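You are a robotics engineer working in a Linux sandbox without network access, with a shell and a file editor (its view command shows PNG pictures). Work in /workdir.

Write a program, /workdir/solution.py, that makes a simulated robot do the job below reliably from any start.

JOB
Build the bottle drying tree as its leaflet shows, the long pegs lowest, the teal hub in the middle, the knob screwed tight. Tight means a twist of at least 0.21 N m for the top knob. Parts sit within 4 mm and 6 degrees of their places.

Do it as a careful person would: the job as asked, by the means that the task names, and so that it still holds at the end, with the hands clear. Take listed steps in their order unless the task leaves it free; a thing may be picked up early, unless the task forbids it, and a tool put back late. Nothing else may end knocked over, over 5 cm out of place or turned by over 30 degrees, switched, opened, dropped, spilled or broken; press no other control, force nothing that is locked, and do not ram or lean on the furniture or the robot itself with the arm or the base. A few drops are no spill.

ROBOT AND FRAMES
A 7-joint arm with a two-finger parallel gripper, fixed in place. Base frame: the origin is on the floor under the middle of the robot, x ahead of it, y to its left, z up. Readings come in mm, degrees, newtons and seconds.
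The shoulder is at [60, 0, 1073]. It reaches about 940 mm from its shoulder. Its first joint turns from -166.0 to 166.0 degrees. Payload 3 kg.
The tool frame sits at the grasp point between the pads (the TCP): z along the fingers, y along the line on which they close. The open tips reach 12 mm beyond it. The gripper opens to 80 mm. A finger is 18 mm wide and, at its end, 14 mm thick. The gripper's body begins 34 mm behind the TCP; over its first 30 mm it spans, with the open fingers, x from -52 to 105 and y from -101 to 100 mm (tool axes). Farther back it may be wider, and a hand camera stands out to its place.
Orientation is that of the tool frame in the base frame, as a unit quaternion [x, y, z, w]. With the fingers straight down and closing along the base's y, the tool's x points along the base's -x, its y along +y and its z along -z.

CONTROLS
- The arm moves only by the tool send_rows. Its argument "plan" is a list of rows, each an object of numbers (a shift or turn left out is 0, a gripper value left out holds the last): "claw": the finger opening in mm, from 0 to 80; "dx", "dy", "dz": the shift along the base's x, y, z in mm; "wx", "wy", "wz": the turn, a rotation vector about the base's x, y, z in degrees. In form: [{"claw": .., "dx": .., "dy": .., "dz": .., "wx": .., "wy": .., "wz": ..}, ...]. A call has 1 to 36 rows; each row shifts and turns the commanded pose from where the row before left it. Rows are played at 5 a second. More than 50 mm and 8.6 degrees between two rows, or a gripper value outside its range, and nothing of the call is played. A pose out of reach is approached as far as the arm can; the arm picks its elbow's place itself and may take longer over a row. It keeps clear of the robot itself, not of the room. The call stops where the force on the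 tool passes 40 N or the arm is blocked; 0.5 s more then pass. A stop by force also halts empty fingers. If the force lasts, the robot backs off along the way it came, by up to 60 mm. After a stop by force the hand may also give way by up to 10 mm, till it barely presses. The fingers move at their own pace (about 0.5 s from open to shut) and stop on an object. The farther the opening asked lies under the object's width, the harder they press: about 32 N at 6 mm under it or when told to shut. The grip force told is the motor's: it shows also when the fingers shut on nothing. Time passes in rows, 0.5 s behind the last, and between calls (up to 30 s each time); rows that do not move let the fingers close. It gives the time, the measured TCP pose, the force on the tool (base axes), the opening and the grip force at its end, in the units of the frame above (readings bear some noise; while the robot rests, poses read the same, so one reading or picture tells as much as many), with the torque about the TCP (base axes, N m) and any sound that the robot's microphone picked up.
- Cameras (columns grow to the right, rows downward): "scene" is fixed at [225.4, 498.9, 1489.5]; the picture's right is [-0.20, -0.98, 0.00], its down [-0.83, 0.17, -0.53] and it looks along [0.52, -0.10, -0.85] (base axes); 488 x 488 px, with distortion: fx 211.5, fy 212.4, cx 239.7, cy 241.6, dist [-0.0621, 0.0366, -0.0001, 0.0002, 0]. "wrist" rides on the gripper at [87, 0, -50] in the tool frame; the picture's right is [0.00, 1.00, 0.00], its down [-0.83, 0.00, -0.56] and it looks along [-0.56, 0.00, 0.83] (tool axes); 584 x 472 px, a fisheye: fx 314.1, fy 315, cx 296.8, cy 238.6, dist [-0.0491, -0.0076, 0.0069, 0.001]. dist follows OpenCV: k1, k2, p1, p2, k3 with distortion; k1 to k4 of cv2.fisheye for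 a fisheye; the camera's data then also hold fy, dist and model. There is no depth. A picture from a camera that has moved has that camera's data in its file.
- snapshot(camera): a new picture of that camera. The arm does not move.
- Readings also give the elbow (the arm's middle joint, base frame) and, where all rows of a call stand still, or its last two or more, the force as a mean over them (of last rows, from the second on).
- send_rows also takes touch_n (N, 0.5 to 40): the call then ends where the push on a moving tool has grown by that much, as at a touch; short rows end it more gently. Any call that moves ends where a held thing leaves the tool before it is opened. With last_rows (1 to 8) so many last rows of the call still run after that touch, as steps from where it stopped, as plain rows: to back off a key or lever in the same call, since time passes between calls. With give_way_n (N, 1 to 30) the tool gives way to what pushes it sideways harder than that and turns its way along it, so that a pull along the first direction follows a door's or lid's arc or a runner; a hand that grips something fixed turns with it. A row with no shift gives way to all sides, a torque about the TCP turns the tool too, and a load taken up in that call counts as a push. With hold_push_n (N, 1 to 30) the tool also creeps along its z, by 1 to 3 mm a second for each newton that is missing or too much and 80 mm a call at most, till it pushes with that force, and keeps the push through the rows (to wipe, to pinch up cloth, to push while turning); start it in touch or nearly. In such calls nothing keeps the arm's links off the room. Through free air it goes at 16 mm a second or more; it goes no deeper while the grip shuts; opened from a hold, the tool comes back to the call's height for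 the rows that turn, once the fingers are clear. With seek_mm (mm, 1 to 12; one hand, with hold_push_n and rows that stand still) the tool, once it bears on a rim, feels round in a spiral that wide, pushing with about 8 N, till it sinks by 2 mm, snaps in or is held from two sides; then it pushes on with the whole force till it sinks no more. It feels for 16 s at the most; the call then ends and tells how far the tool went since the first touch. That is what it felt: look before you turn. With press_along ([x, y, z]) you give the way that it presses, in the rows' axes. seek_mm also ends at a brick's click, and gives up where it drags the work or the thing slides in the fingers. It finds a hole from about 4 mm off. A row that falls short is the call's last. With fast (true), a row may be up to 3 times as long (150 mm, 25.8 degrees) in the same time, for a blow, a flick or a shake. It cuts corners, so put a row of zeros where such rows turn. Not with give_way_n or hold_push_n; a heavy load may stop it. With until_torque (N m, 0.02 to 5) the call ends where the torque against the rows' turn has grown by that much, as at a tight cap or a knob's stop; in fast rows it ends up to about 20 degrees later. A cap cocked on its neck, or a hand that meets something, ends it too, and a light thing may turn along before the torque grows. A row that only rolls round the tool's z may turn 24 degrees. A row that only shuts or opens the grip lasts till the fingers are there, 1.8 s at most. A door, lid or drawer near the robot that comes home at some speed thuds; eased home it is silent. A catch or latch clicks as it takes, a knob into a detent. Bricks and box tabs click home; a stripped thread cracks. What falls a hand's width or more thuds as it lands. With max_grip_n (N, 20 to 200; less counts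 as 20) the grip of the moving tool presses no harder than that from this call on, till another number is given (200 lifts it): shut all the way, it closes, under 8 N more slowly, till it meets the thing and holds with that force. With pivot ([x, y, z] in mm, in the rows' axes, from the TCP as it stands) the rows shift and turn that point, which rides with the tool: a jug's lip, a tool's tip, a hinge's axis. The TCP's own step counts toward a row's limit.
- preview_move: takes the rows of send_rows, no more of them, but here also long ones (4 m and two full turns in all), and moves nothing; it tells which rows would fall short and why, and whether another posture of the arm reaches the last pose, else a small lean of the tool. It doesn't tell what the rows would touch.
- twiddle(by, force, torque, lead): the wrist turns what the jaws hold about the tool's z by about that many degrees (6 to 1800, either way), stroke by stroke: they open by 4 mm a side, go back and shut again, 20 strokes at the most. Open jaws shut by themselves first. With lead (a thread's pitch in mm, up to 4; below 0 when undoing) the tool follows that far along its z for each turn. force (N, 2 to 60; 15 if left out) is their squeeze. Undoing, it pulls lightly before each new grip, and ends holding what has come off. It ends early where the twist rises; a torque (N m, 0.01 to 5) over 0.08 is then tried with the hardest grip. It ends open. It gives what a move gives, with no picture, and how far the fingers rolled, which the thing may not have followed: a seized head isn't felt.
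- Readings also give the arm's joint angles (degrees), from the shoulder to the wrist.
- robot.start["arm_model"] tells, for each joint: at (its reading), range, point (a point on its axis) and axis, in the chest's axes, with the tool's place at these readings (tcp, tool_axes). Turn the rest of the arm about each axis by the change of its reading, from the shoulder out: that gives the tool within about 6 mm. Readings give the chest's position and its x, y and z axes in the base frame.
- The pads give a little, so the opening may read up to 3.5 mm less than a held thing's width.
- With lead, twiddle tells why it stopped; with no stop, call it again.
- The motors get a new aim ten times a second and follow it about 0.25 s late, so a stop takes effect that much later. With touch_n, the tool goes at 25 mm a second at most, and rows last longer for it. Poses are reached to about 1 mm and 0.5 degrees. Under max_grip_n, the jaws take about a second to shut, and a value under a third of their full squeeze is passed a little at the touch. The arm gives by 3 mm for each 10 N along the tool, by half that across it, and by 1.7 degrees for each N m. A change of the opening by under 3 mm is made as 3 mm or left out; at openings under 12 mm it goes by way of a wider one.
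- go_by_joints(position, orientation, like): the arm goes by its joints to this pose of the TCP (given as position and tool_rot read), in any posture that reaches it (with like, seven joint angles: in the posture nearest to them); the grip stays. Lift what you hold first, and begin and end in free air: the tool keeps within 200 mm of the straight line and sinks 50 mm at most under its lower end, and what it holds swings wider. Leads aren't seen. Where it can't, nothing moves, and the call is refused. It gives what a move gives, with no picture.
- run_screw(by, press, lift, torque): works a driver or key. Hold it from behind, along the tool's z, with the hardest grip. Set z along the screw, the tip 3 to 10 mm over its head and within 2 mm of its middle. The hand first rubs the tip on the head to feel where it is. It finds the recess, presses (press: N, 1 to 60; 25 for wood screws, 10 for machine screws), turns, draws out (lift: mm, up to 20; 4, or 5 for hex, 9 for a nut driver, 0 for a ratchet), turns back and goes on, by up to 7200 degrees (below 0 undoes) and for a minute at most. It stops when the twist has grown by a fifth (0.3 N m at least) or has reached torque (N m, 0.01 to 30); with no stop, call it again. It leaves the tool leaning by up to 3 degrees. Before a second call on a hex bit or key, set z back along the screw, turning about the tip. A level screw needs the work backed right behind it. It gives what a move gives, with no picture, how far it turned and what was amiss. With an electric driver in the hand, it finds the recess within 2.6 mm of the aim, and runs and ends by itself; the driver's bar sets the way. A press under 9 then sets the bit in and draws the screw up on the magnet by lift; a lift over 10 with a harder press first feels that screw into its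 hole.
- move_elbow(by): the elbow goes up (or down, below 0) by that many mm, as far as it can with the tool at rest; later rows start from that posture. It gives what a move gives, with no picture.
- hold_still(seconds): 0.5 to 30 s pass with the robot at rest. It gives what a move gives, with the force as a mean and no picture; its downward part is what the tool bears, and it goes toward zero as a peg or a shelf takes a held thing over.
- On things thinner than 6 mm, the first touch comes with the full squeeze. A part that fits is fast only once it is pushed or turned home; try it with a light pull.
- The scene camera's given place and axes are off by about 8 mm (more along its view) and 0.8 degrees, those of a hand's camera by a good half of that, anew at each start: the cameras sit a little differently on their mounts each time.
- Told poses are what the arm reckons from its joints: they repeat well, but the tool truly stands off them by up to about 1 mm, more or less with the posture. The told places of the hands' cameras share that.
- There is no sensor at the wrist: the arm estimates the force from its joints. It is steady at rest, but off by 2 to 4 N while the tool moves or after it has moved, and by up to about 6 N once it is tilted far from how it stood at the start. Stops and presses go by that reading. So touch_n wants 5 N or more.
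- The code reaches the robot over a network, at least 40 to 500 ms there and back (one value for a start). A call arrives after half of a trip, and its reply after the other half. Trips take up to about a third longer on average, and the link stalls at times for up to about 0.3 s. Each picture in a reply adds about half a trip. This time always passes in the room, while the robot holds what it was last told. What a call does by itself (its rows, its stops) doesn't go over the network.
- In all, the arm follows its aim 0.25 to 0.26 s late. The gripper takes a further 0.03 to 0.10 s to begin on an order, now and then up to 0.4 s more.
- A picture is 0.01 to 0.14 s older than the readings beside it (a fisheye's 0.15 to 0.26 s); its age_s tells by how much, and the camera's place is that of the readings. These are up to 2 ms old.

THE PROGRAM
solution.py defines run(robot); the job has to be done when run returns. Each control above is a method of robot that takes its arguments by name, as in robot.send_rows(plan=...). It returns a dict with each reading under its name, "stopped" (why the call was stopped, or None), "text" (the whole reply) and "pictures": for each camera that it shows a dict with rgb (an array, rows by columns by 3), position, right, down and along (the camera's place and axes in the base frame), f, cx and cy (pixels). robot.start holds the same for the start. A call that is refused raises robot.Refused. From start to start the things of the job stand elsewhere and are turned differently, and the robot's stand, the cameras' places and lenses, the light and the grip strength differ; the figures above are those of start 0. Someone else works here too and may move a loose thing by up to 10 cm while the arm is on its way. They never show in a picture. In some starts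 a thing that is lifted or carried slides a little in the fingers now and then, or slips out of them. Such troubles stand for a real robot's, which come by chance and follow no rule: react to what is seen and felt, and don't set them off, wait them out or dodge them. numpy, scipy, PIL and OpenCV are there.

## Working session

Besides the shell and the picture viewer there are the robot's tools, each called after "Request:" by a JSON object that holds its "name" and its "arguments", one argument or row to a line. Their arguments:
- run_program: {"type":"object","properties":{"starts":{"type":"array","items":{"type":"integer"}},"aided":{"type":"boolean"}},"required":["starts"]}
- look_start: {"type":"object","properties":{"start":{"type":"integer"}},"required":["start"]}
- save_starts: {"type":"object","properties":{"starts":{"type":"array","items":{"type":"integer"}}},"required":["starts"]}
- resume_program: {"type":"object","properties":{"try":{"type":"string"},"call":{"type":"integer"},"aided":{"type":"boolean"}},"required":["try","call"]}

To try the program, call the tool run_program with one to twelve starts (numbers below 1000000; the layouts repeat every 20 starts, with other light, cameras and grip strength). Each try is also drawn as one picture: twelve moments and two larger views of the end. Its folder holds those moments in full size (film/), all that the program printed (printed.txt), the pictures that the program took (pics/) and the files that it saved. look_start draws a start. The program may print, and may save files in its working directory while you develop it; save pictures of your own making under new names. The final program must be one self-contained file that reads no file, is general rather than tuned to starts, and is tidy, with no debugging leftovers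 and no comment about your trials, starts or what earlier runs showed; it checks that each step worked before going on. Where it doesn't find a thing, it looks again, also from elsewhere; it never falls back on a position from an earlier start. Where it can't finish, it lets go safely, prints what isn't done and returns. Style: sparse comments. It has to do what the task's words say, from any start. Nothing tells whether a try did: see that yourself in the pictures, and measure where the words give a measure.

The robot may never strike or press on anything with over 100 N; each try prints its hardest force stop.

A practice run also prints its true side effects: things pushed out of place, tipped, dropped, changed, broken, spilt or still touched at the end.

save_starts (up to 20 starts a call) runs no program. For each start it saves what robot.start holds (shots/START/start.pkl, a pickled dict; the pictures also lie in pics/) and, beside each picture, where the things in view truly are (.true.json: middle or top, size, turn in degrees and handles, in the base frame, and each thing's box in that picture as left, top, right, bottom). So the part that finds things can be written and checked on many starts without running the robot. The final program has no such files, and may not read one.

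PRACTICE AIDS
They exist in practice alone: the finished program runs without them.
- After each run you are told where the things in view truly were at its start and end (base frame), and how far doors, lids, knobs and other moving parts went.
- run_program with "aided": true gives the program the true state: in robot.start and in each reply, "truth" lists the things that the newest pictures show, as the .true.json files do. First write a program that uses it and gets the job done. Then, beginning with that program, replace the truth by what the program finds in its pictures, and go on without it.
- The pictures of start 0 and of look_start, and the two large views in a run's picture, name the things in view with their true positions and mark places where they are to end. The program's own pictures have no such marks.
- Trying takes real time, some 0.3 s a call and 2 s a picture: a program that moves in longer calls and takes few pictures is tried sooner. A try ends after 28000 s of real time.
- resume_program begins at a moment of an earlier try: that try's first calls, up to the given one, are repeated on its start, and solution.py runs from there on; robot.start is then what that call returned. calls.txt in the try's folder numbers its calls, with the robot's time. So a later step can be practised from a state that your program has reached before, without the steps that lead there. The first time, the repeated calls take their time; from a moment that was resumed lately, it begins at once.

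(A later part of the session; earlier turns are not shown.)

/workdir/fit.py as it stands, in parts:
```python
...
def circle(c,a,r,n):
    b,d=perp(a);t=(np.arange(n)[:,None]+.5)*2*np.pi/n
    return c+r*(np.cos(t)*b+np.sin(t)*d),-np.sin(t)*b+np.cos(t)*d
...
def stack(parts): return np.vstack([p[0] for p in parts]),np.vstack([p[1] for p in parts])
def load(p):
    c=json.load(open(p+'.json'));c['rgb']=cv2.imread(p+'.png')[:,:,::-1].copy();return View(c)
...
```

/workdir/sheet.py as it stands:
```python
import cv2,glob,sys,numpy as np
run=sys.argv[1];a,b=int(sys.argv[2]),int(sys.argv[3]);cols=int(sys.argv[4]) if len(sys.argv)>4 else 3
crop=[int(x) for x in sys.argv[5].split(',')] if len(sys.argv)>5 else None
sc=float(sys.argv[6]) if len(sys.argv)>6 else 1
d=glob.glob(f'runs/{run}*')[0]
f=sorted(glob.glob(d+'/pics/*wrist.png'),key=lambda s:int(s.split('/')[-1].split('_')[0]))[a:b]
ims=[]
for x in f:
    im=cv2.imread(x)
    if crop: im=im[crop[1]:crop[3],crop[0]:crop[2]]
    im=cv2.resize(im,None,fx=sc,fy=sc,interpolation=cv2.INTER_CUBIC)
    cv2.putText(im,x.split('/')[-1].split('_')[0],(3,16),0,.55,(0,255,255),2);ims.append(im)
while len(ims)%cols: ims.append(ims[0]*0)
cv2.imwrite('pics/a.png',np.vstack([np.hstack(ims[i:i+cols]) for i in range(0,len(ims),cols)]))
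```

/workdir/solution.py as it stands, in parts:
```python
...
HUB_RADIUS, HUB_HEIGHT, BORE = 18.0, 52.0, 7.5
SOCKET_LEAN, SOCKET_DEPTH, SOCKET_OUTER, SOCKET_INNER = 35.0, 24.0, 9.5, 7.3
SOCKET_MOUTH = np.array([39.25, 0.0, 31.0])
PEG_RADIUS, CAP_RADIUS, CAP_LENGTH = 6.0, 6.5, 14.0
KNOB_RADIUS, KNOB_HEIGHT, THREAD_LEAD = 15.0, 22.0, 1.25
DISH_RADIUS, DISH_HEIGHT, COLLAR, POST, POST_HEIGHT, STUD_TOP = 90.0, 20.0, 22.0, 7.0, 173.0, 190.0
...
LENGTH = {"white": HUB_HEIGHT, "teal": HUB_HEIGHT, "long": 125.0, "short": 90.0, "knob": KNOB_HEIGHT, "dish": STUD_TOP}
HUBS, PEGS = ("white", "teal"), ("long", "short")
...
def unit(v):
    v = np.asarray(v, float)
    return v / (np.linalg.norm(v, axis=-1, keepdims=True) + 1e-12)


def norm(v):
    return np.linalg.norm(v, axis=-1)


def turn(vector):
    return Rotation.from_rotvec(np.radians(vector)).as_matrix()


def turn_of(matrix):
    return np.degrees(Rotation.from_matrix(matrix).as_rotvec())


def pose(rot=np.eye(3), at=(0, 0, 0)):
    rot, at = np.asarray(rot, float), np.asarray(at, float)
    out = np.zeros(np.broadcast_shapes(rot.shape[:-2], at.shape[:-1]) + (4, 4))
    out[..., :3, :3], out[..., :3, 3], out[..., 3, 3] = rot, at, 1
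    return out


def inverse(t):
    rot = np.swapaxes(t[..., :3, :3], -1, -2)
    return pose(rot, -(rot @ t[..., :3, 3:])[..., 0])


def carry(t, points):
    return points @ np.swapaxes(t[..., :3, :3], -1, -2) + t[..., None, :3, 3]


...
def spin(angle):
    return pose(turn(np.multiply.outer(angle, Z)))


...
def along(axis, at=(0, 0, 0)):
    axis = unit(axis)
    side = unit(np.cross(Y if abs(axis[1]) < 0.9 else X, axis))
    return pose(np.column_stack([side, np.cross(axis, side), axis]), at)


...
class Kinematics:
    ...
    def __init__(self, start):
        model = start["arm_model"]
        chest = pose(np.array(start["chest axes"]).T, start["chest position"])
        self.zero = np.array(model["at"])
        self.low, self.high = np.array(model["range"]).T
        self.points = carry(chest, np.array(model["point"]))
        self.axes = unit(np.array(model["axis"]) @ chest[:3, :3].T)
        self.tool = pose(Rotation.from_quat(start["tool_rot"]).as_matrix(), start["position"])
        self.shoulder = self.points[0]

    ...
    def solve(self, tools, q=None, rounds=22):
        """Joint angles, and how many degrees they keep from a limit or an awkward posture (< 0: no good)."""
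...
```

View /workdir/pics/a.png

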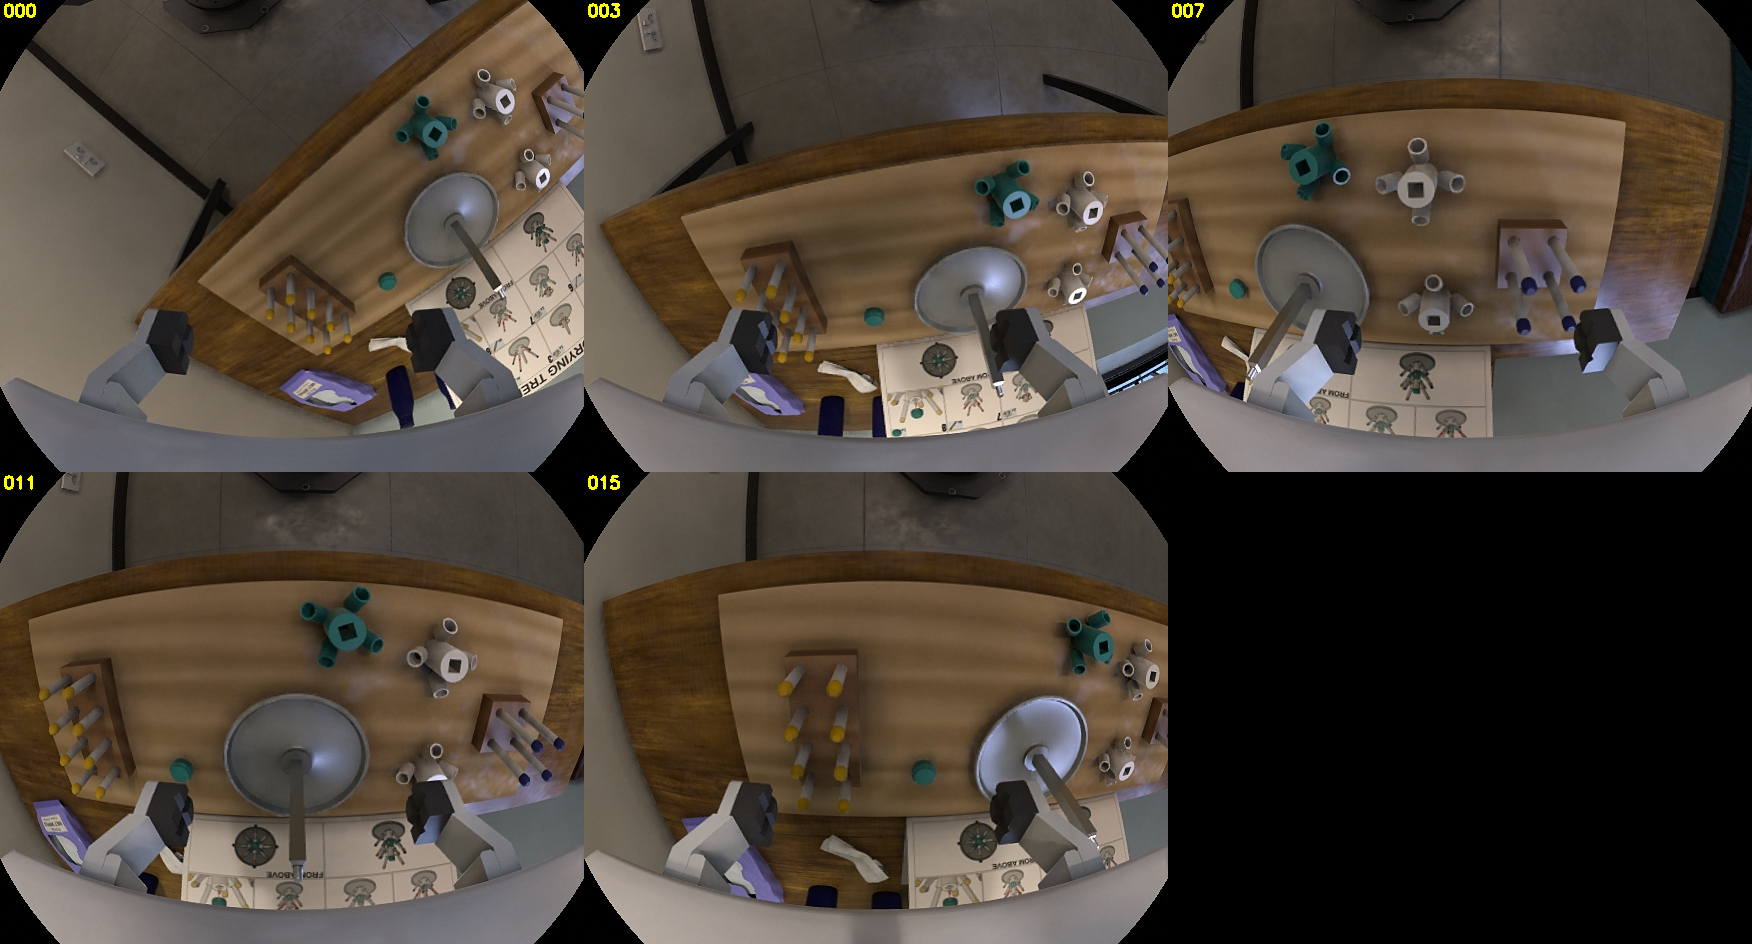

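```bash
cd /workdir && ls runs/009_start3/pics | grep png | tr '\n' ' '; echo; ls runs/004_start3/pics | grep png | tr '\n' ' '; python3 sheet.py 009 1 13 6 150,60,450,440 1
```

```text
038_wrist.png 042_wrist.png 065_wrist.png 071_wrist.png 074_wrist.png 076_wrist.png 084_wrist.png 087_wrist.png 110_wrist.png 116_wrist.png 118_wrist.png 121_wrist.png 128_wrist.png 130_wrist.png 
000_scene.png 000_wrist.png 003_wrist.png 006_wrist.png 008_wrist.png 011_wrist.png 013_wrist.png 015_wrist.png 019_wrist.png 021_wrist.png 024_wrist.png 026_wrist.png 028_wrist.png 033_wrist.png 035_wrist.png 037_wrist.png 040_wrist.png 042_wrist.png 044_wrist.png 048_wrist.png 050_wrist.png 054_wrist.png 056_wrist.png 059_wrist.png 064_wrist.png 066_wrist.png 069_wrist.png 072_wrist.png 075_wrist.png 
```

View /workdir/pics/a.png

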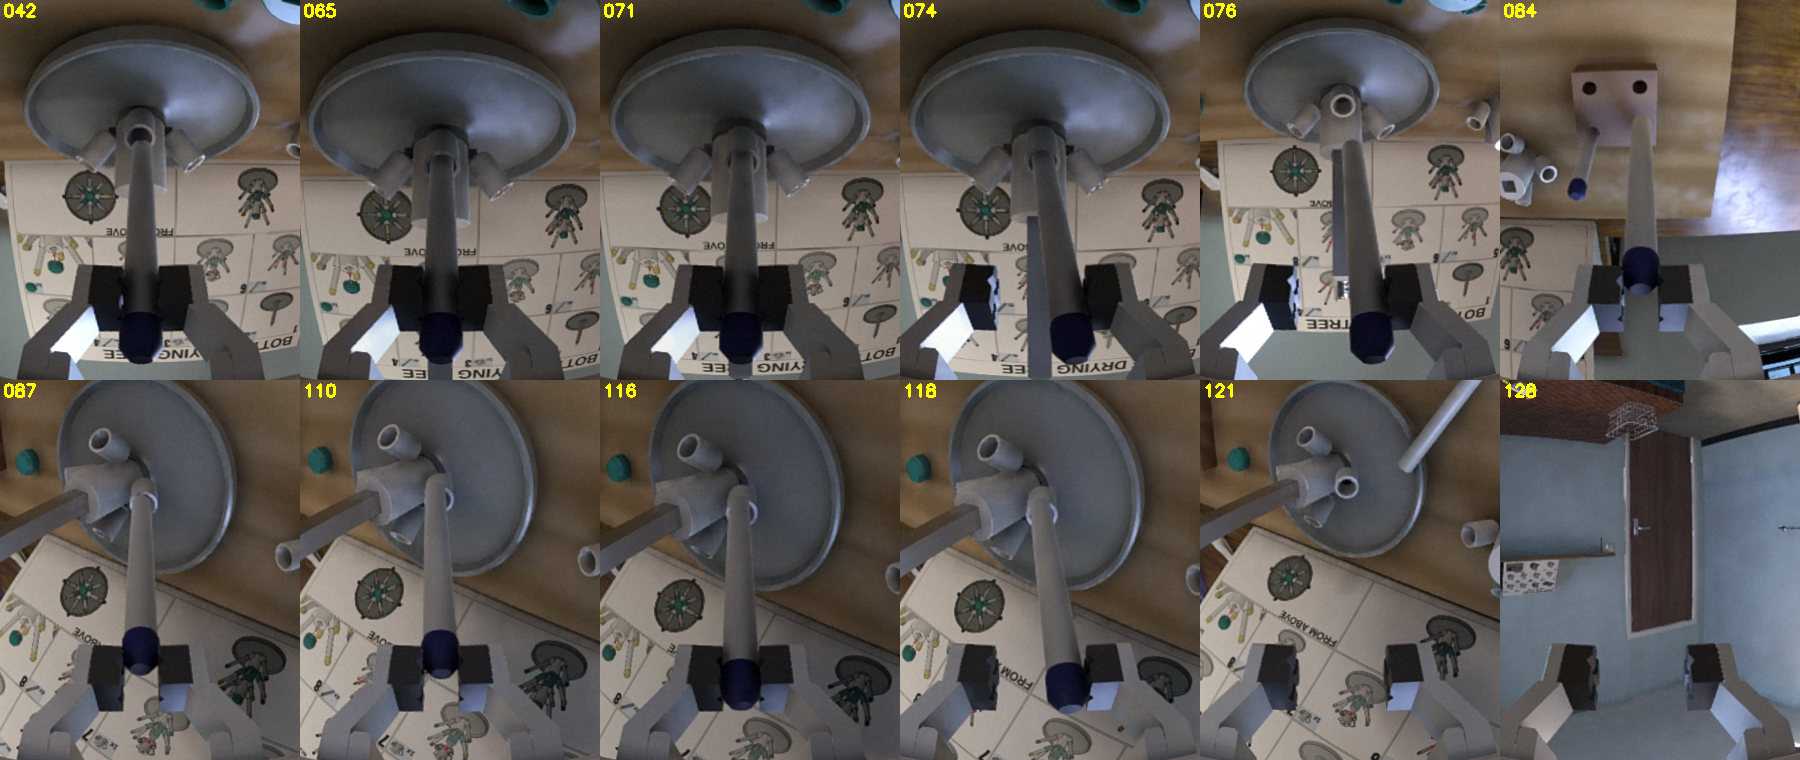

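```bash
mkdir -p /workdir/src && cd /workdir && cat > src/b_shapes.py <<'EOF'


# ---------------------------------------------------------------- shapes

def ring(centre, axis, radius):
    count = int(np.clip(2.5 * radius, 16, 72))
    around = (np.arange(count)[:, None] + 0.5) * 2 * np.pi / count
    x, y = along(axis)[:3, :2].T
    return centre + radius * (np.cos(around) * x + np.sin(around) * y), np.cos(around) * y - np.sin(around) * x


def line(a, b, step=2.5):
    count = int(np.clip(norm(b - a) / step, 3, 36))
    return a + np.outer(np.linspace(0, 1, count + 2)[1:-1], b - a), np.tile(unit(b - a), (count, 1))


def corners(half, z):
    return np.array([[half, half, z], [-half, half, z], [-half, -half, z], [half, -half, z]])


def square(half, z):
    points = corners(half, z)
    return [line(points[i - 1], points[i], 2) for i in range(4)]


def joined(curves):
    return tuple(np.concatenate(column) for column in zip(*curves))


def socket_pose(kind, number):
    """Where a peg sits when it is home in that socket, in the hub's frame."""
    lean = turn(SOCKET_LEAN * Y)
    return spin(90.0 * number + 45 * (kind == "teal")) @ pose(lean, SOCKET_MOUTH - SOCKET_DEPTH * lean[:, 2])


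class Shape:
    """A part's sharp edges, its round bodies (rods) and balls that cover it."""

    def __init__(self, edges, rods, hidden_rods=(), balls=None):
        self.edges, self.rods, self.solids = joined(edges), rods, rods + list(hidden_rods)
        self.balls = self.beads(rods) if balls is None else balls

    @staticmethod
    def beads(rods):
        return np.array([[*at, r] for a, b, r in rods for inset in [0.5 * r * unit(b - a)]
                         for at in np.linspace(a + inset, b - inset, int(norm(b - a) / r) + 1)])

    def outline(self, eye):
        curves = [self.edges]
        for a, b, radius in self.rods:
            axis = unit(b - a)
            out = eye - a - axis * ((eye - a) @ axis)
            near = min(radius / norm(out), 0.99)
            for side in (1, -1):
                rim = radius * (near * unit(out) + side * np.sqrt(1 - near ** 2) * np.cross(axis, unit(out)))
                curves.append(line(a + rim, b + rim))
        return joined(curves)


def hub_shape(kind):
    edges = [ring(HUB_HEIGHT * Z, Z, HUB_RADIUS), *square(BORE, HUB_HEIGHT)]
    rods = [(0 * Z, HUB_HEIGHT * Z, HUB_RADIUS)]
    for number in range(4):
        _, _, axis, foot = socket_pose(kind, number)[:3].T
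        mouth = foot + SOCKET_DEPTH * axis
        edges += [ring(mouth, axis, SOCKET_OUTER), ring(mouth, axis, SOCKET_INNER)]
        rods.append((foot, mouth, SOCKET_OUTER))
    return Shape(edges, rods)


def peg_shape(kind):
    top = LENGTH[kind]
    neck, shoulder = (top - CAP_LENGTH) * Z, (top - 3) * Z
    edges = [ring(0 * Z, Z, PEG_RADIUS - 1), ring(neck, Z, CAP_RADIUS), ring(shoulder, Z, CAP_RADIUS),
             ring(top * Z, Z, 3.5)]
    return Shape(edges, [(2 * Z, neck, PEG_RADIUS), (neck, shoulder, CAP_RADIUS)], [(shoulder, top * Z, 3.5)])


def knob_shape():
    shoulder = (KNOB_HEIGHT - 2) * Z
    edges = [ring(0 * Z, Z, KNOB_RADIUS), ring(shoulder, Z, KNOB_RADIUS), ring(KNOB_HEIGHT * Z, Z, KNOB_RADIUS - 2)]
    return Shape(edges, [(0 * Z, shoulder, KNOB_RADIUS)], [(shoulder, KNOB_HEIGHT * Z, KNOB_RADIUS - 2)])


def dish_shape():
    edges = [ring(DISH_HEIGHT * Z, Z, DISH_RADIUS), ring(DISH_HEIGHT * Z, Z, DISH_RADIUS - 5), ring(COLLAR * Z, Z, 18.5),
             ring(STUD_TOP * Z, Z, 3), *square(POST, POST_HEIGHT), *square(4.5, POST_HEIGHT + 3),
             *map(line, corners(POST, COLLAR), corners(POST, POST_HEIGHT))]
    stud = ((POST_HEIGHT + 3) * Z, (STUD_TOP - 1) * Z, 4.0)
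    rim = ring(10 * Z, Z, DISH_RADIUS - 9)[0][::2]
    balls = np.r_[np.c_[rim, np.full(len(rim), 11)], Shape.beads([(0 * Z, POST_HEIGHT * Z, 10.0), stud])]
    return Shape(edges, [stud], [(0 * Z, POST_HEIGHT * Z, POST)], balls)


SHAPES = {"dish": dish_shape(), "knob": knob_shape(), **{k: hub_shape(k) for k in HUBS}, **{k: peg_shape(k) for k in PEGS}}


def hand_boxes(opening):
    """Fingers (the first four), body, side box, camera and its strut as [low corner, high corner] in tool axes."""
    half = opening / 2
    fingers = [[[-9, half, -10], [9, half + 14, 12]], [[-10, half + 2, -34], [10, half + 26, -10]]]
    mirrored = [[[a[0], -b[1], a[2]], [b[0], -a[1], b[2]]] for a, b in fingers]
    return np.array(fingers + mirrored + [[[-31, -101, -110], [31, 101, -34]], [[-53, -24, -90], [-31, 24, -42]],
                                          [[76, -20, -86], [114, 20, -42]], [[31, -9, -102], [90, 9, -60]]], float)


class Part:
    def __init__(self, kind, place):
        self.kind, self.pose, self.shape = kind, place, SHAPES[kind]

    @property
    def at(self):
        return self.pose[:3, 3]

    @property
    def axis(self):
        return self.pose[:3, 2]

    @property
    def top(self):
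        return self.at + LENGTH[self.kind] * self.axis

    def balls(self):
        return np.c_[carry(self.pose, self.shape.balls[:, :3]), self.shape.balls[:, 3]]

    def covers(self, points, eye):
        """Which of the points lie behind this part as seen from the eye."""
        back = inverse(self.pose)
        points, eye = carry(back, points), carry(back, eye[None])[0]
        ray, hidden = eye - points, np.zeros(len(points), bool)
        for a, b, radius in self.shape.solids:
            axis = unit(b - a)
            height, climb = (points - a) @ axis, ray @ axis + 1e-9
            start, run = points - a - np.outer(height, axis), ray - np.outer(climb, axis)
            size, mid = np.sum(run * run, 1) + 1e-9, -np.sum(start * run, 1)
            root = np.sqrt(np.maximum(mid ** 2 - size * (np.sum(start * start, 1) - (radius - 0.3) ** 2), 0))
            ends = np.sort([(0.3 - height) / climb, (norm(b - a) - 0.3 - height) / climb], axis=0)
            enter = np.maximum(np.maximum((mid - root) / size, ends[0]), 0)
            hidden |= np.minimum(np.minimum((mid + root) / size, ends[1]), 1) > enter
        return hidden
EOF
cat > src/c_vision.py <<'EOF'


# ---------------------------------------------------------------- pictures

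MOUNT = pose(Rotation.from_euler("ZXY", [90, -34.2, 0], degrees=True).as_matrix(), [86.3, 0, -51.1])


def sample(image, pixels):
    flat = pixels.reshape(-1, 2).astype(np.float32)
    grid = np.resize(flat, (len(flat) // 1000 + 1, 1000, 2))
    values = cv2.remap(image, grid, None, cv2.INTER_LINEAR, borderMode=cv2.BORDER_REPLICATE)
    return values.reshape(-1, *image.shape[2:])[:len(flat)].reshape(*pixels.shape[:-1], *image.shape[2:])


def edge_field(image, floor):
    """Edge directions as doubled angles; the length runs from 0 (flat) to 1 (a clear edge)."""
    gx, gy = (cv2.Scharr(image, cv2.CV_32F, *order, scale=1 / 32) for order in ((1, 0), (0, 1)))
    power = np.sum(gx * gx + gy * gy, -1, keepdims=True)
    return np.stack([np.sum(gx * gx - gy * gy, -1), np.sum(2 * gx * gy, -1)], -1) / (power + floor ** 2)


class View:
    """A picture of the wrist camera. The mount (camera in the tool frame) is shared by all views."""

    def __init__(self, picture, position, opening, mount):
        axes = Rotation.from_matrix(np.column_stack([picture[k] for k in ("right", "down", "along")])).as_matrix()
        self.tool, self.mount = pose(axes @ MOUNT[:3, :3].T, position), mount
        self.focal, self.centre = np.array([picture["f"], picture["fy"]]), np.array([picture["cx"], picture["cy"]])
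        self.lens = np.r_[np.array(picture["dist"])[3::-1], 1]
        self.boxes = hand_boxes(opening)[:5] + np.array([[-1.0], [1.0]])
        self.image = np.log(cv2.GaussianBlur(np.asarray(picture["rgb"], np.float32), (0, 0), 0.7) + 25)
        self.size = np.array(self.image.shape[1::-1])
        self.grain = max(np.percentile(norm(np.diff(self.image[40:300, 100:-100], axis=1)), 35), 0.004)
        self.field = edge_field(self.image, 2 * self.grain)

    @property
    def camera(self):
        return self.tool @ self.mount

    @property
    def eye(self):
        return self.camera[:3, 3]

    def project(self, points):
        local = (points - self.eye) @ self.camera[:3, :3]
        off = norm(local[..., :2])[..., None] + 1e-9
        angle = np.minimum(np.arctan2(off, local[..., 2:]), 1.5)
        return self.centre + self.focal * local[..., :2] / off * angle * np.polyval(self.lens, angle ** 2)

    def rays(self, pixels):
        flat = (pixels - self.centre) / self.focal
        angle = bent = norm(flat)[..., None]
        for _ in range(5):
            angle = bent / np.polyval(self.lens, angle ** 2)
        return np.concatenate([unit(flat) * np.sin(angle), np.cos(angle)], -1) @ self.camera[:3, :3].T

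    def sees(self, points, others=()):
        pixels = self.project(points)
        seen = np.all((pixels > 4) & (pixels < self.size - 5), -1) & (norm(pixels - self.centre) < 322)
        eye = self.mount[:3, 3]
        ray = carry(inverse(self.tool), points) - eye + 1e-9
        for box in self.boxes:
            low, high = (box[0] - eye) / ray, (box[1] - eye) / ray
            enter, leave = np.minimum(low, high).max(1), np.maximum(low, high).min(1)
            seen &= ~((enter < leave) & (leave > 0) & (enter < 0.985))
        for part in others:
            seen &= ~part.covers(points, self.eye)
        return seen

    def outline(self, part, others=()):
        points, tangents = part.shape.outline(carry(inverse(part.pose), self.eye[None])[0])
        points, tangents = carry(part.pose, points), tangents @ part.pose[:3, :3].T
        seen = self.sees(points, [part, *others])
        return points[seen], tangents[seen]

    def trace(self, points, tangents):
        pixels = self.project(points)
        return pixels, unit(self.project(points + 0.1 * tangents) - pixels)[..., ::-1] * [1, -1]

    def match(self, points, tangents, blur=0):
        """For each point of an outline: near 1 where the picture has an edge that runs the same way."""
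        pixels, normal = self.trace(points, tangents)
        field = sample(cv2.GaussianBlur(self.field, (0, 0), blur) if blur else self.field, pixels)
        x, y = np.moveaxis(normal, -1, 0)
        return field[..., 0] * (x * x - y * y) + field[..., 1] * 2 * x * y

    def nearest_edges(self, points, tangents, reach):
        """The way across each outline point, how far (pixels) the edge lies that way, and a weight."""
        pixels, normal = self.trace(points, tangents)
        steps = np.arange(-reach - 1, reach + 1.01, 0.5)
        across = pixels[:, None] + normal[:, None] * steps[:, None]
        sideways = normal[:, None, ::-1] * [1, -1]
        profile = np.mean([sample(self.image, across + k * sideways) for k in (-1.2, 0, 1.2)], axis=0)
        slope = norm(profile[:, 2:] - profile[:, :-2])
        left, mid, right, steps = slope[:, :-2], slope[:, 1:-1], slope[:, 2:], steps[2:-2]
        merit = (mid >= left) * (mid > right) * np.sqrt(mid) * np.exp(-0.6 * (steps / reach) ** 2)
        rows, best = np.arange(len(points)), merit.argmax(1)
        left, mid, right = left[rows, best], mid[rows, best], right[rows, best]
        offset = steps[best] + 0.25 * np.clip((left - right) / np.minimum(left - 2 * mid + right, -1e-9), -2, 2)
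        return normal, offset, np.clip((mid / self.grain - 1) / 3, 0, 1) * (merit[rows, best] > 0)

    def tint(self, points):
        """Log ratios red to green and blue to green."""
        colour = sample(self.image, self.project(points))
        return colour[..., [0, 2]] - colour[..., [1]]


def support(part, views, others=()):
    """How well the pictures bear out the part's outline, from 0 to 1."""
    marks = np.concatenate([view.match(*view.outline(part, others)) for view in views])
    return marks.sum() / max(len(marks), 25)


def nudged(frame, change):
    return frame @ pose(turn(change[3:]), change[:3])


def fit(part, views, slack, reaches, others=(), frame=None, expected=None, mount_slack=None):
    """The part moved onto the pictures' edges.

    slack says how far it may shift along and turn about the axes of frame (its own, if none is given) from
    the expected pose. With mount_slack the camera's mount is corrected as well.
    """
    expected = part.pose if expected is None else expected
    frame = expected if frame is None else frame
    inner, mount = inverse(frame) @ expected, views[0].mount.copy()
    offset = inverse(frame) @ part.pose @ inverse(inner)
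    change = np.r_[offset[:3, 3], turn_of(offset[:3, :3]), np.zeros(6)]
    prior = np.diag(1 / np.r_[slack, mount_slack or [1e-4] * 6] ** 2)
    for reach in reaches:
        moved = nudged(frame, change[:6])
        part, rows = Part(part.kind, moved @ inner), []
        for view in views:
            points, tangents = view.outline(part, others)
            if len(points) < 5:
                continue
            normal, miss, weight = view.nearest_edges(points, tangents, reach)
            pixels, camera = view.project(points), view.camera[:3, :3]
            pull = np.stack([np.sum((view.project(points + 0.01 * e) - pixels) * normal, 1) for e in (X, Y, Z)], 1) * 100
            rows.append((np.c_[pull @ frame[:3, :3], np.radians(np.cross(points - moved[:3, 3], pull)) @ frame[:3, :3],
                               -pull @ camera, -np.radians(np.cross(points - view.eye, pull)) @ camera], miss, weight))
        if not rows:
            break
        jac, miss, weight = joined(rows)
        step = np.zeros(12)
        for share in (0.6, 0.4, 0.3, 0.2, 0.2):
            trust = weight / (1 + ((miss - jac @ step) / max(share * reach, 0.4)) ** 2)
            step = np.linalg.solve(prior + jac.T @ (jac * trust[:, None]), jac.T @ (trust * miss) - prior @ change)
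        change += step
        if mount_slack:
            views[0].mount[:] = nudged(mount, change[6:])
    return Part(part.kind, nudged(frame, change[:6]) @ inner)
EOF
cat > build.sh <<'EOF'
#!/bin/sh
# build.sh [extra files]: src/*.py -> solution.py (extra files are appended for development only)
cd /workdir && cat src/[a-z]_*.py > lib.py && cat lib.py "$@" > solution.py && python3 -c "import solution"
EOF
chmod +x build.sh
cat > dv.py <<'EOF'
from lib import *
import json,pickle,glob,time,sys
np.set_printoptions(suppress=True,precision=2,linewidth=170)
def loadv(p,mount,gap=80):
    c=json.load(open(p+'.json'));c['rgb']=cv2.imread(p+'.png')[:,:,::-1].copy()
    R=Rotation.from_matrix(np.column_stack([c[k] for k in ('right','down','along')])).as_matrix()@MOUNT[:3,:3].T
    return View(c,np.array(c['position'])-R@MOUNT[:3,3],gap,mount)
def rgb(v): return np.clip(np.exp(v.image)-25,0,255)[:,:,::-1]
def draw(v,P,sc=4,half=60,ctr=None,gamma=.7):
    a=v.project(P) if len(P) else np.zeros((0,2));c=np.round((a.min(0)+a.max(0))/2 if ctr is None else ctr).astype(int)
    hx,hy=(half,half) if np.isscalar(half) else half
    im=cv2.getRectSubPix(rgb(v).astype('uint8').copy(),(2*hx+1,2*hy+1),(float(c[0]),float(c[1])))
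    im=cv2.resize((255*(im/255.)**gamma).astype('uint8'),None,fx=sc,fy=sc,interpolation=cv2.INTER_CUBIC)
    for q in (a-c+[hx,hy]+.5)*sc-.5: cv2.circle(im,(int(q[0]*16),int(q[1]*16)),16,(0,0,255),-1,cv2.LINE_AA,4)
    return im
def sheet(ims,cols,name='/workdir/pics/a.png'):
    h=max(i.shape[0] for i in ims);w=max(i.shape[1] for i in ims)
    ims=[np.pad(i,((0,h-i.shape[0]),(0,w-i.shape[1]),(0,0))) for i in ims]
    while len(ims)%cols: ims.append(ims[0]*0)
    cv2.imwrite(name,np.vstack([np.hstack(ims[i:i+cols]) for i in range(0,len(ims),cols)]))
def label(im,t): cv2.putText(im,str(t),(3,14),0,.45,(0,255,255),1,cv2.LINE_AA);return im
EOF
cp solution.py explore_011.py; cat src/[a-z]_*.py > lib.py
cat > t1.py <<'EOF'
from dv import *
M=nudged(MOUNT,np.array([1.45,2.5,-3.4,-.17,.44,.08]))
ims=[]
for n,d in (('042',26),('084',5),('087',5)):
    v=loadv(f'runs/009_start3/pics/{n}_wrist',M,12)
    p=Part('long',v.tool@pose(turn(180*X),[0,0,125-d]))
    best=max((support(Part('long',p.pose@pose(at=[0,0,s])),[v]),s) for s in np.arange(-10,10,.5));p=Part('long',p.pose@pose(at=[0,0,best[1]]))
    t=time.time();p=fit(p,[v],[3,1,10,1,3,.01],[6,4,3,2,2,2],frame=v.tool);print(time.time()-t,best,support(p,[v]),v.grain)
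    r=inverse(v.tool)@p.pose;print(r[:3,3],r[:3,2]*57.3,r[:3,3]+125*r[:3,2])
    P=v.outline(p)[0]
    ims+=[draw(v,P,7,36,v.project(p.top-8*p.axis)),draw(v,P,7,36,v.project(p.at+8*p.axis))]
v=loadv(f'runs/009_start3/pics/121_wrist',M,60)
g=np.stack(np.meshgrid(np.arange(0,584,4),np.arange(0,472,4)),-1).reshape(-1,2)*1.;P=v.eye+v.rays(g)*500
ims.append(draw(v,P[~v.sees(P)],1,(291,235),np.array([292,236])))
ims.append(draw(v,P[:0],7,36,np.array([335,148])))
sheet(ims,4)
EOF
python3 t1.py
```

```text
0.008700370788574219 (np.float64(0.548292336455151), np.float64(1.5)) 0.5558218635391631 0.009801804
[ 1.62 -0.01 99.44] [ -2.62   0.02 -57.24] [ -4.1    0.02 -25.43]
0.009895563125610352 (np.float64(0.607445561985675), np.float64(-10.0)) 0.6705929046735916 0.009079588
[  2.42  -0.86 132.14] [ -1.96   0.28 -57.27] [-1.85 -0.25  7.22]
0.010116100311279297 (np.float64(0.5946873336752448), np.float64(-10.0)) 0.7129039417755798 0.01124921
[  5.7   -0.56 130.47] [ -2.48   0.22 -57.25] [ 0.28 -0.07  5.59]
```

View /workdir/pics/a.png

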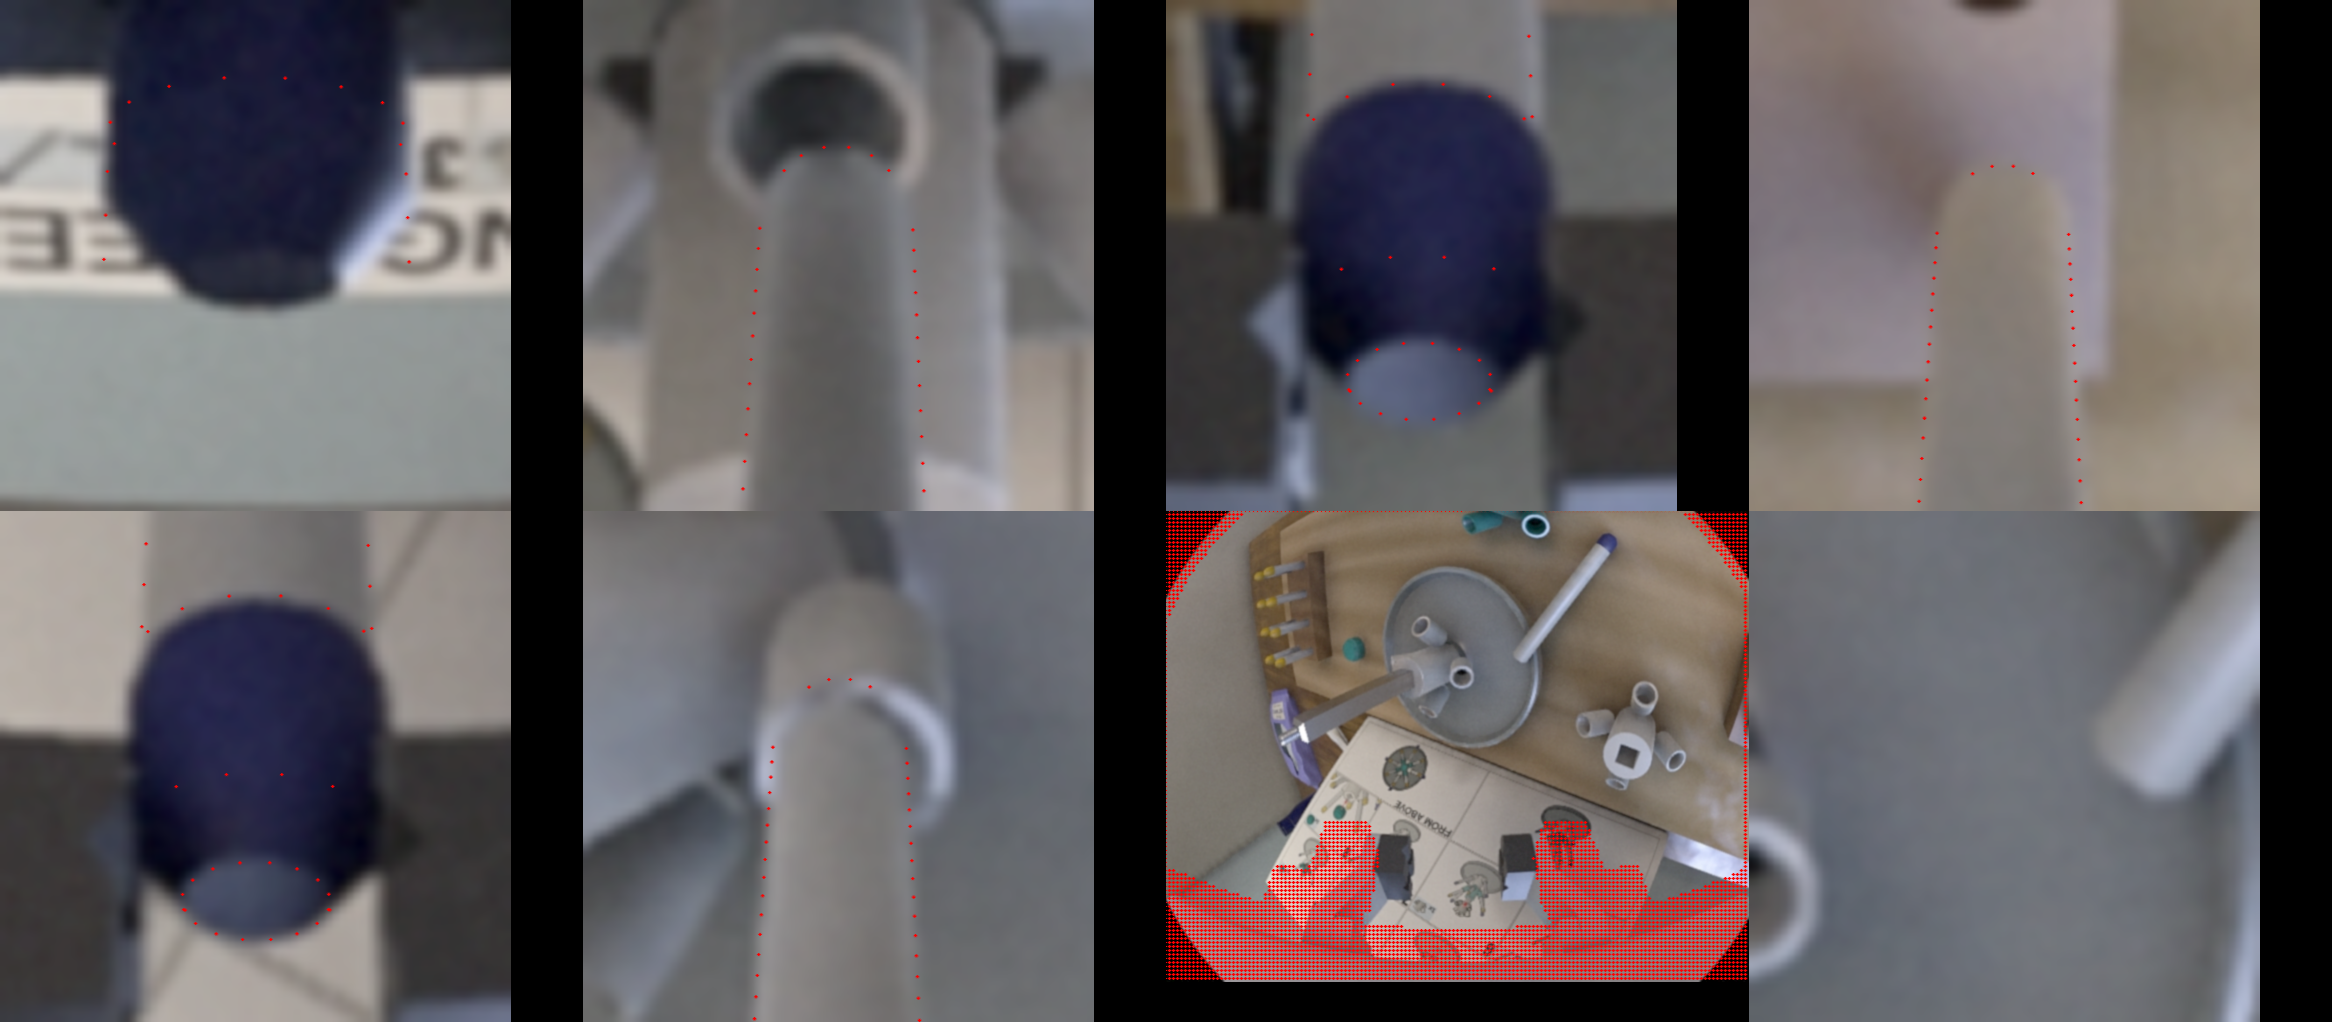

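```bash
cd /workdir && python3 sheet.py 004 18 25 4 100,40,500,400 1.1
```

```text
(no output)
```

View /workdir/pics/a.png

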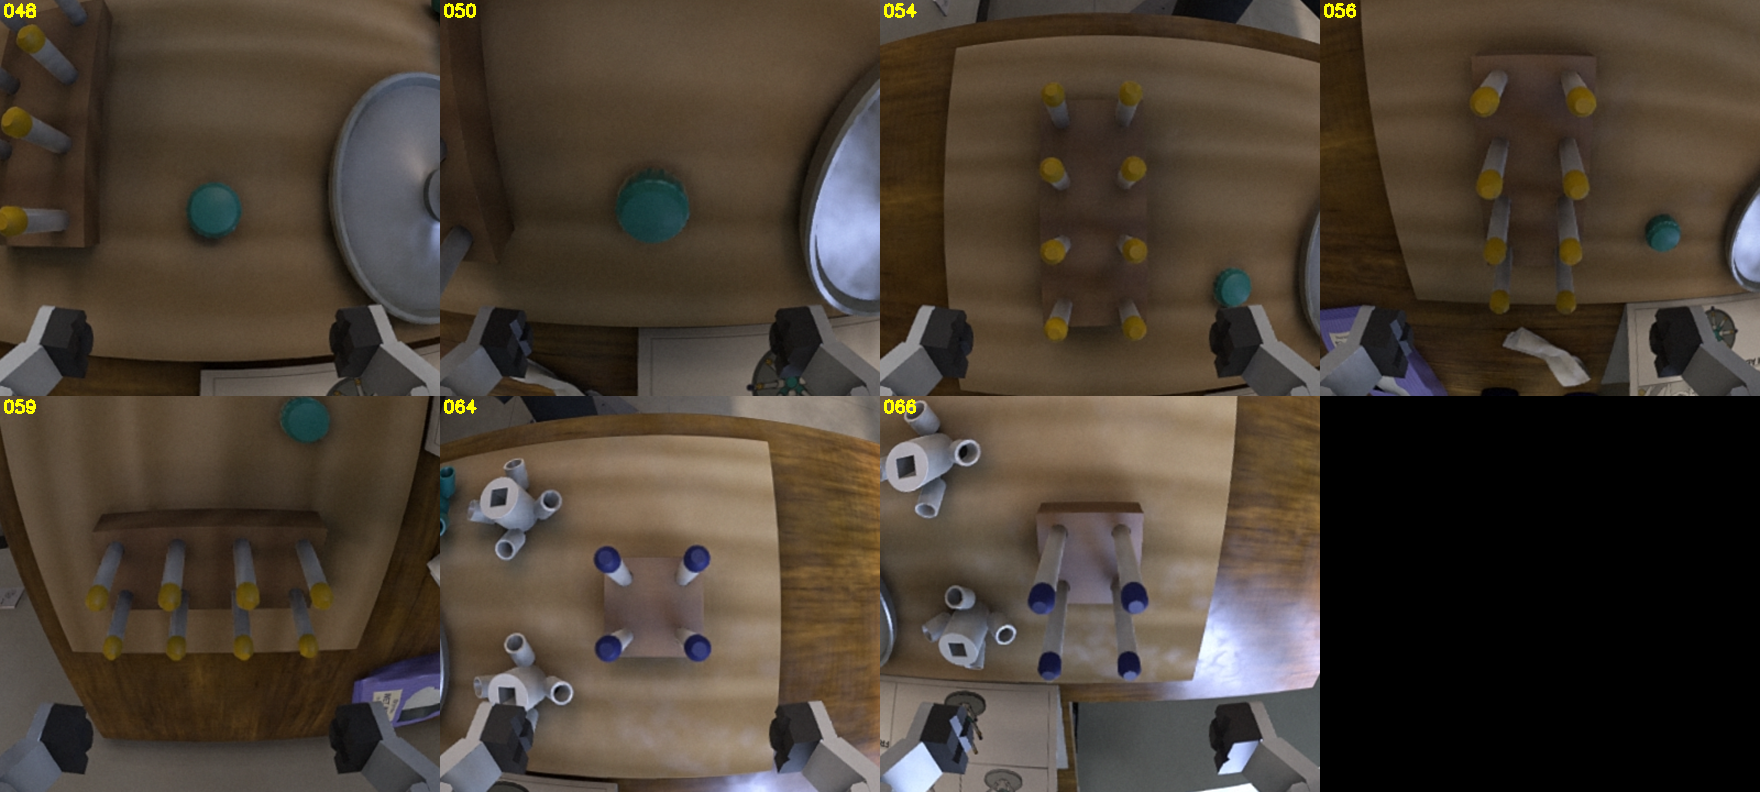

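```bash
cd /workdir && python3 - <<'EOF'
import re
s=open('src/b_shapes.py').read()
a=s.index('class Shape:');b=s.index('SHAPES = ')
s=s[:a]+'''class Shape:
    """A part's sharp edges, its round bodies (rods: two ends, two radii) and balls that cover it."""

    def __init__(self, edges, rods, solids=(), balls=None):
        self.edges, self.rods = joined(edges), rods
        self.solids = [(a, b, min(radii)) for a, b, *radii in rods] + list(solids)
        self.balls = self.beads(self.solids) if balls is None else balls

    @staticmethod
    def beads(solids):
        return np.array([[*at, r] for a, b, r in solids if norm(b - a) > r for inset in [0.5 * r * unit(b - a)]
                         for at in np.linspace(a + inset, b - inset, int(norm(b - a) / r) + 1)])

    def outline(self, eye):
        curves = [self.edges]
        for a, b, at_a, at_b in self.rods:
            axis = unit(b - a)
            height = (eye - a) @ axis
            out = eye - a - axis * height
            near = (at_a + (at_b - at_a) * height / norm(b - a)) / norm(out)
            for side in (1, -1) if abs(near) < 1 else ():
                way = near * unit(out) + side * np.sqrt(1 - near ** 2) * np.cross(axis, unit(out))
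                curves.append(line(a + at_a * way, b + at_b * way))
        return joined(curves)


def turned_shape(profile):
    """A round part from its (radius, height) profile."""
    rods = [(z0 * Z, z1 * Z, r0, r1) for (r0, z0), (r1, z1) in zip(profile, profile[1:]) if z1 > z0]
    return Shape([ring(z * Z, Z, r) for r, z in profile], rods)


def hub_shape(kind):
    edges = [ring(HUB_HEIGHT * Z, Z, HUB_RADIUS), *square(BORE, HUB_HEIGHT)]
    rods = [(0 * Z, HUB_HEIGHT * Z, HUB_RADIUS, HUB_RADIUS)]
    for number in range(4):
        _, _, axis, foot = socket_pose(kind, number)[:3].T
        mouth = foot + SOCKET_DEPTH * axis
        edges += [ring(mouth, axis, SOCKET_OUTER), ring(mouth, axis, SOCKET_INNER)]
        rods.append((foot, mouth, SOCKET_OUTER, SOCKET_OUTER))
    return Shape(edges, rods)


def peg_shape(kind):
    top = LENGTH[kind]
    return turned_shape([(PEG_RADIUS - 1, 0), (PEG_RADIUS, 2), (PEG_RADIUS, top - CAP_LENGTH),
                         (CAP_RADIUS, top - CAP_LENGTH), (CAP_RADIUS, top - 4), (3.9, top)])


def knob_shape():
    return turned_shape([(KNOB_RADIUS, 0), (KNOB_RADIUS, KNOB_HEIGHT - 2), (KNOB_RADIUS - 2, KNOB_HEIGHT)])


def dish_shape():
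    edges = [ring(DISH_HEIGHT * Z, Z, DISH_RADIUS), ring(DISH_HEIGHT * Z, Z, DISH_RADIUS - 5), ring(COLLAR * Z, Z, 18.5),
             ring(STUD_TOP * Z, Z, 3), *square(POST, POST_HEIGHT), *square(4.5, POST_HEIGHT + 3),
             *map(line, corners(POST, COLLAR), corners(POST, POST_HEIGHT))]
    stud = ((POST_HEIGHT + 3) * Z, (STUD_TOP - 1) * Z, 4.0, 4.0)
    rim = ring(10 * Z, Z, DISH_RADIUS - 9)[0][::2]
    balls = np.r_[np.c_[rim, np.full(len(rim), 11)], Shape.beads([(0 * Z, POST_HEIGHT * Z, 10.0), stud[:3]])]
    return Shape(edges, [stud], [(0 * Z, POST_HEIGHT * Z, POST)], balls)


'''+s[b:]
s=s.replace('''    return np.array(fingers + mirrored + [[[-31, -101, -110], [31, 101, -34]], [[-53, -24, -90], [-31, 24, -42]],
                                          [[76, -20, -86], [114, 20, -42]], [[31, -9, -102], [90, 9, -60]]], float)''',
'''    body = [[[-22, -101, -60], [22, 101, -34]], [[-32, -101, -110], [32, 101, -60]], [[-53, -24, -90], [-22, 24, -42]]]
    return np.array(fingers + mirrored + body + [[[76, -20, -86], [114, 20, -42]], [[32, -9, -102], [90, 9, -60]]], float)''')
open('src/b_shapes.py','w').write(s)
s=open('src/c_vision.py').read()
s=s.replace("hand_boxes(opening)[:5] + np.array([[-1.0], [1.0]])","hand_boxes(opening + 3)[:5]")
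open('src/c_vision.py','w').write(s)
EOF
cat src/[a-z]_*.py > lib.py
cat > t2.py <<'EOF'
from dv import *
import lib
from scipy.optimize import minimize
M=nudged(MOUNT,np.array([1.45,2.5,-3.4,-.17,.44,.08]))
def strength(p,v):
    P,T=v.outline(p);px,n=v.trace(P,T)
    return np.sqrt(norm(sample(v.image,px+.4*n)-sample(v.image,px-.4*n))).sum(),len(P)
def prof(kind,g):
    top=LENGTH[kind]
    if kind=='knob': return [(g[0],0),(g[0],top-g[1]),(g[2],top)]
    return [(g[0],0),(g[1],g[2]),(g[1],top-g[3]),(g[4],top-g[3]),(g[4],top-g[5]),(g[6],top)]
obs=[]
for n,d,gap in (('042',26,12),('084',-6,12),('087',-6,12),('110',-6,12)):
    v=loadv(f'runs/009_start3/pics/{n}_wrist',M,gap)
    obs.append([Part('long',v.tool@pose(turn(180*X),[0,0,125-d])),v,[3,1,10,1,3,.01]])
for n in ('064','066'):
    v=loadv(f'runs/004_start3/pics/{n}_wrist',M)
    for a,b in ((1,0),(-1,0),(0,1),(0,-1)): obs.append([Part('long',pose(at=[218.3+31.8*a,568+31.8*b,762])),v,[3,3,.5,.5,.5,.01]])
g=np.array([5,6,2,14,6.5,4,3.9])
for it in range(3):
    SHAPES['long']=turned_shape(prof('long',g))
    for o in obs: o[0]=fit(Part('long',o[0].pose),[o[1]],o[2],[6,4,3,2,2] if it==0 else [2,2,2])
    def cost(g):
        SHAPES['long']=turned_shape(prof('long',g));r=np.array([strength(Part('long',o[0].pose),o[1]) for o in obs]);return -r[:,0].sum()/r[:,1].sum()
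    for i in range(7):
        c=[(cost(g+d*np.eye(7)[i]),d) for d in np.arange(-1.2,1.21,.1)*(1 if i in(0,2,3,5) else .4)];g=g+min(c)[1]*np.eye(7)[i]
    print(g,cost(g))
ims=[]
for k in (0,1,2,8):
    p,v,_=obs[k];p=Part('long',p.pose);P=v.outline(p)[0];ims+=[draw(v,P,6,32,v.project(p.top-8*p.axis))]
p,v,_=obs[1];ims.append(draw(v,v.outline(p)[0],6,32,v.project(p.at)))
V=[loadv(f'runs/004_start3/pics/{n}_wrist',M) for n in ('048','050','056','059')]
K=[Part('knob',pose(at=[575.3,292,762])) for v in V];g=np.array([15,2,13.])
for it in range(3):
    SHAPES['knob']=turned_shape(prof('knob',g));K=[fit(Part('knob',k.pose),[v],[3,3,.3,.01,.01,.01],[5,3,2,2]) for k,v in zip(K,V)]
    def cost(g):
        SHAPES['knob']=turned_shape(prof('knob',g));r=np.array([strength(Part('knob',k.pose),v) for k,v in zip(K,V)]);return -r[:,0].sum()/r[:,1].sum()
    for i in range(3):
        c=[(cost(g+d*np.eye(3)[i]),d) for d in np.arange(-1.2,1.21,.1)];g=g+min(c)[1]*np.eye(3)[i]
    print(g,cost(g),[k.at for k in K])
for k in (0,1): ims.append(draw(V[k],V[k].outline(Part('knob',K[k].pose))[0],5,38))
v=loadv(f'runs/009_start3/pics/121_wrist',M,30)
g=np.stack(np.meshgrid(np.arange(0,584,4),np.arange(0,472,4)),-1).reshape(-1,2)*1.;P=v.eye+v.rays(g)*500
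ims.append(draw(v,P[~v.sees(P)],1,(195,195),np.array([292,276])))
sheet(ims,4)
EOF
python3 t2.py
```

```text
[ 4.5   6.24  2.5  14.    6.38  4.    3.74] -0.38361660667576974
[ 4.5   6.16  2.3  14.    6.34  4.    3.7 ] -0.3942423739943079
[ 4.5   6.16  2.2  14.    6.34  4.    3.7 ] -0.3963222222009919
[15.1  2.7 13. ] -0.3040079171035333 [array([574.45, 293.69, 762.02]), array([573.71, 291.18, 762.  ]), array([574.09, 290.99, 761.99]), array([574.27, 291.44, 762.02])]
[15.1  2.7 13. ] -0.3055253731187924 [array([574.44, 293.72, 762.05]), array([573.89, 291.39, 761.99]), array([574.13, 291.21, 761.98]), array([574.31, 291.48, 762.04])]
[15.1  2.7 13. ] -0.3057863496686753 [array([574.44, 293.72, 762.07]), array([573.87, 291.39, 761.99]), array([574.13, 291.23, 761.98]), array([574.34, 291.48, 762.06])]
```

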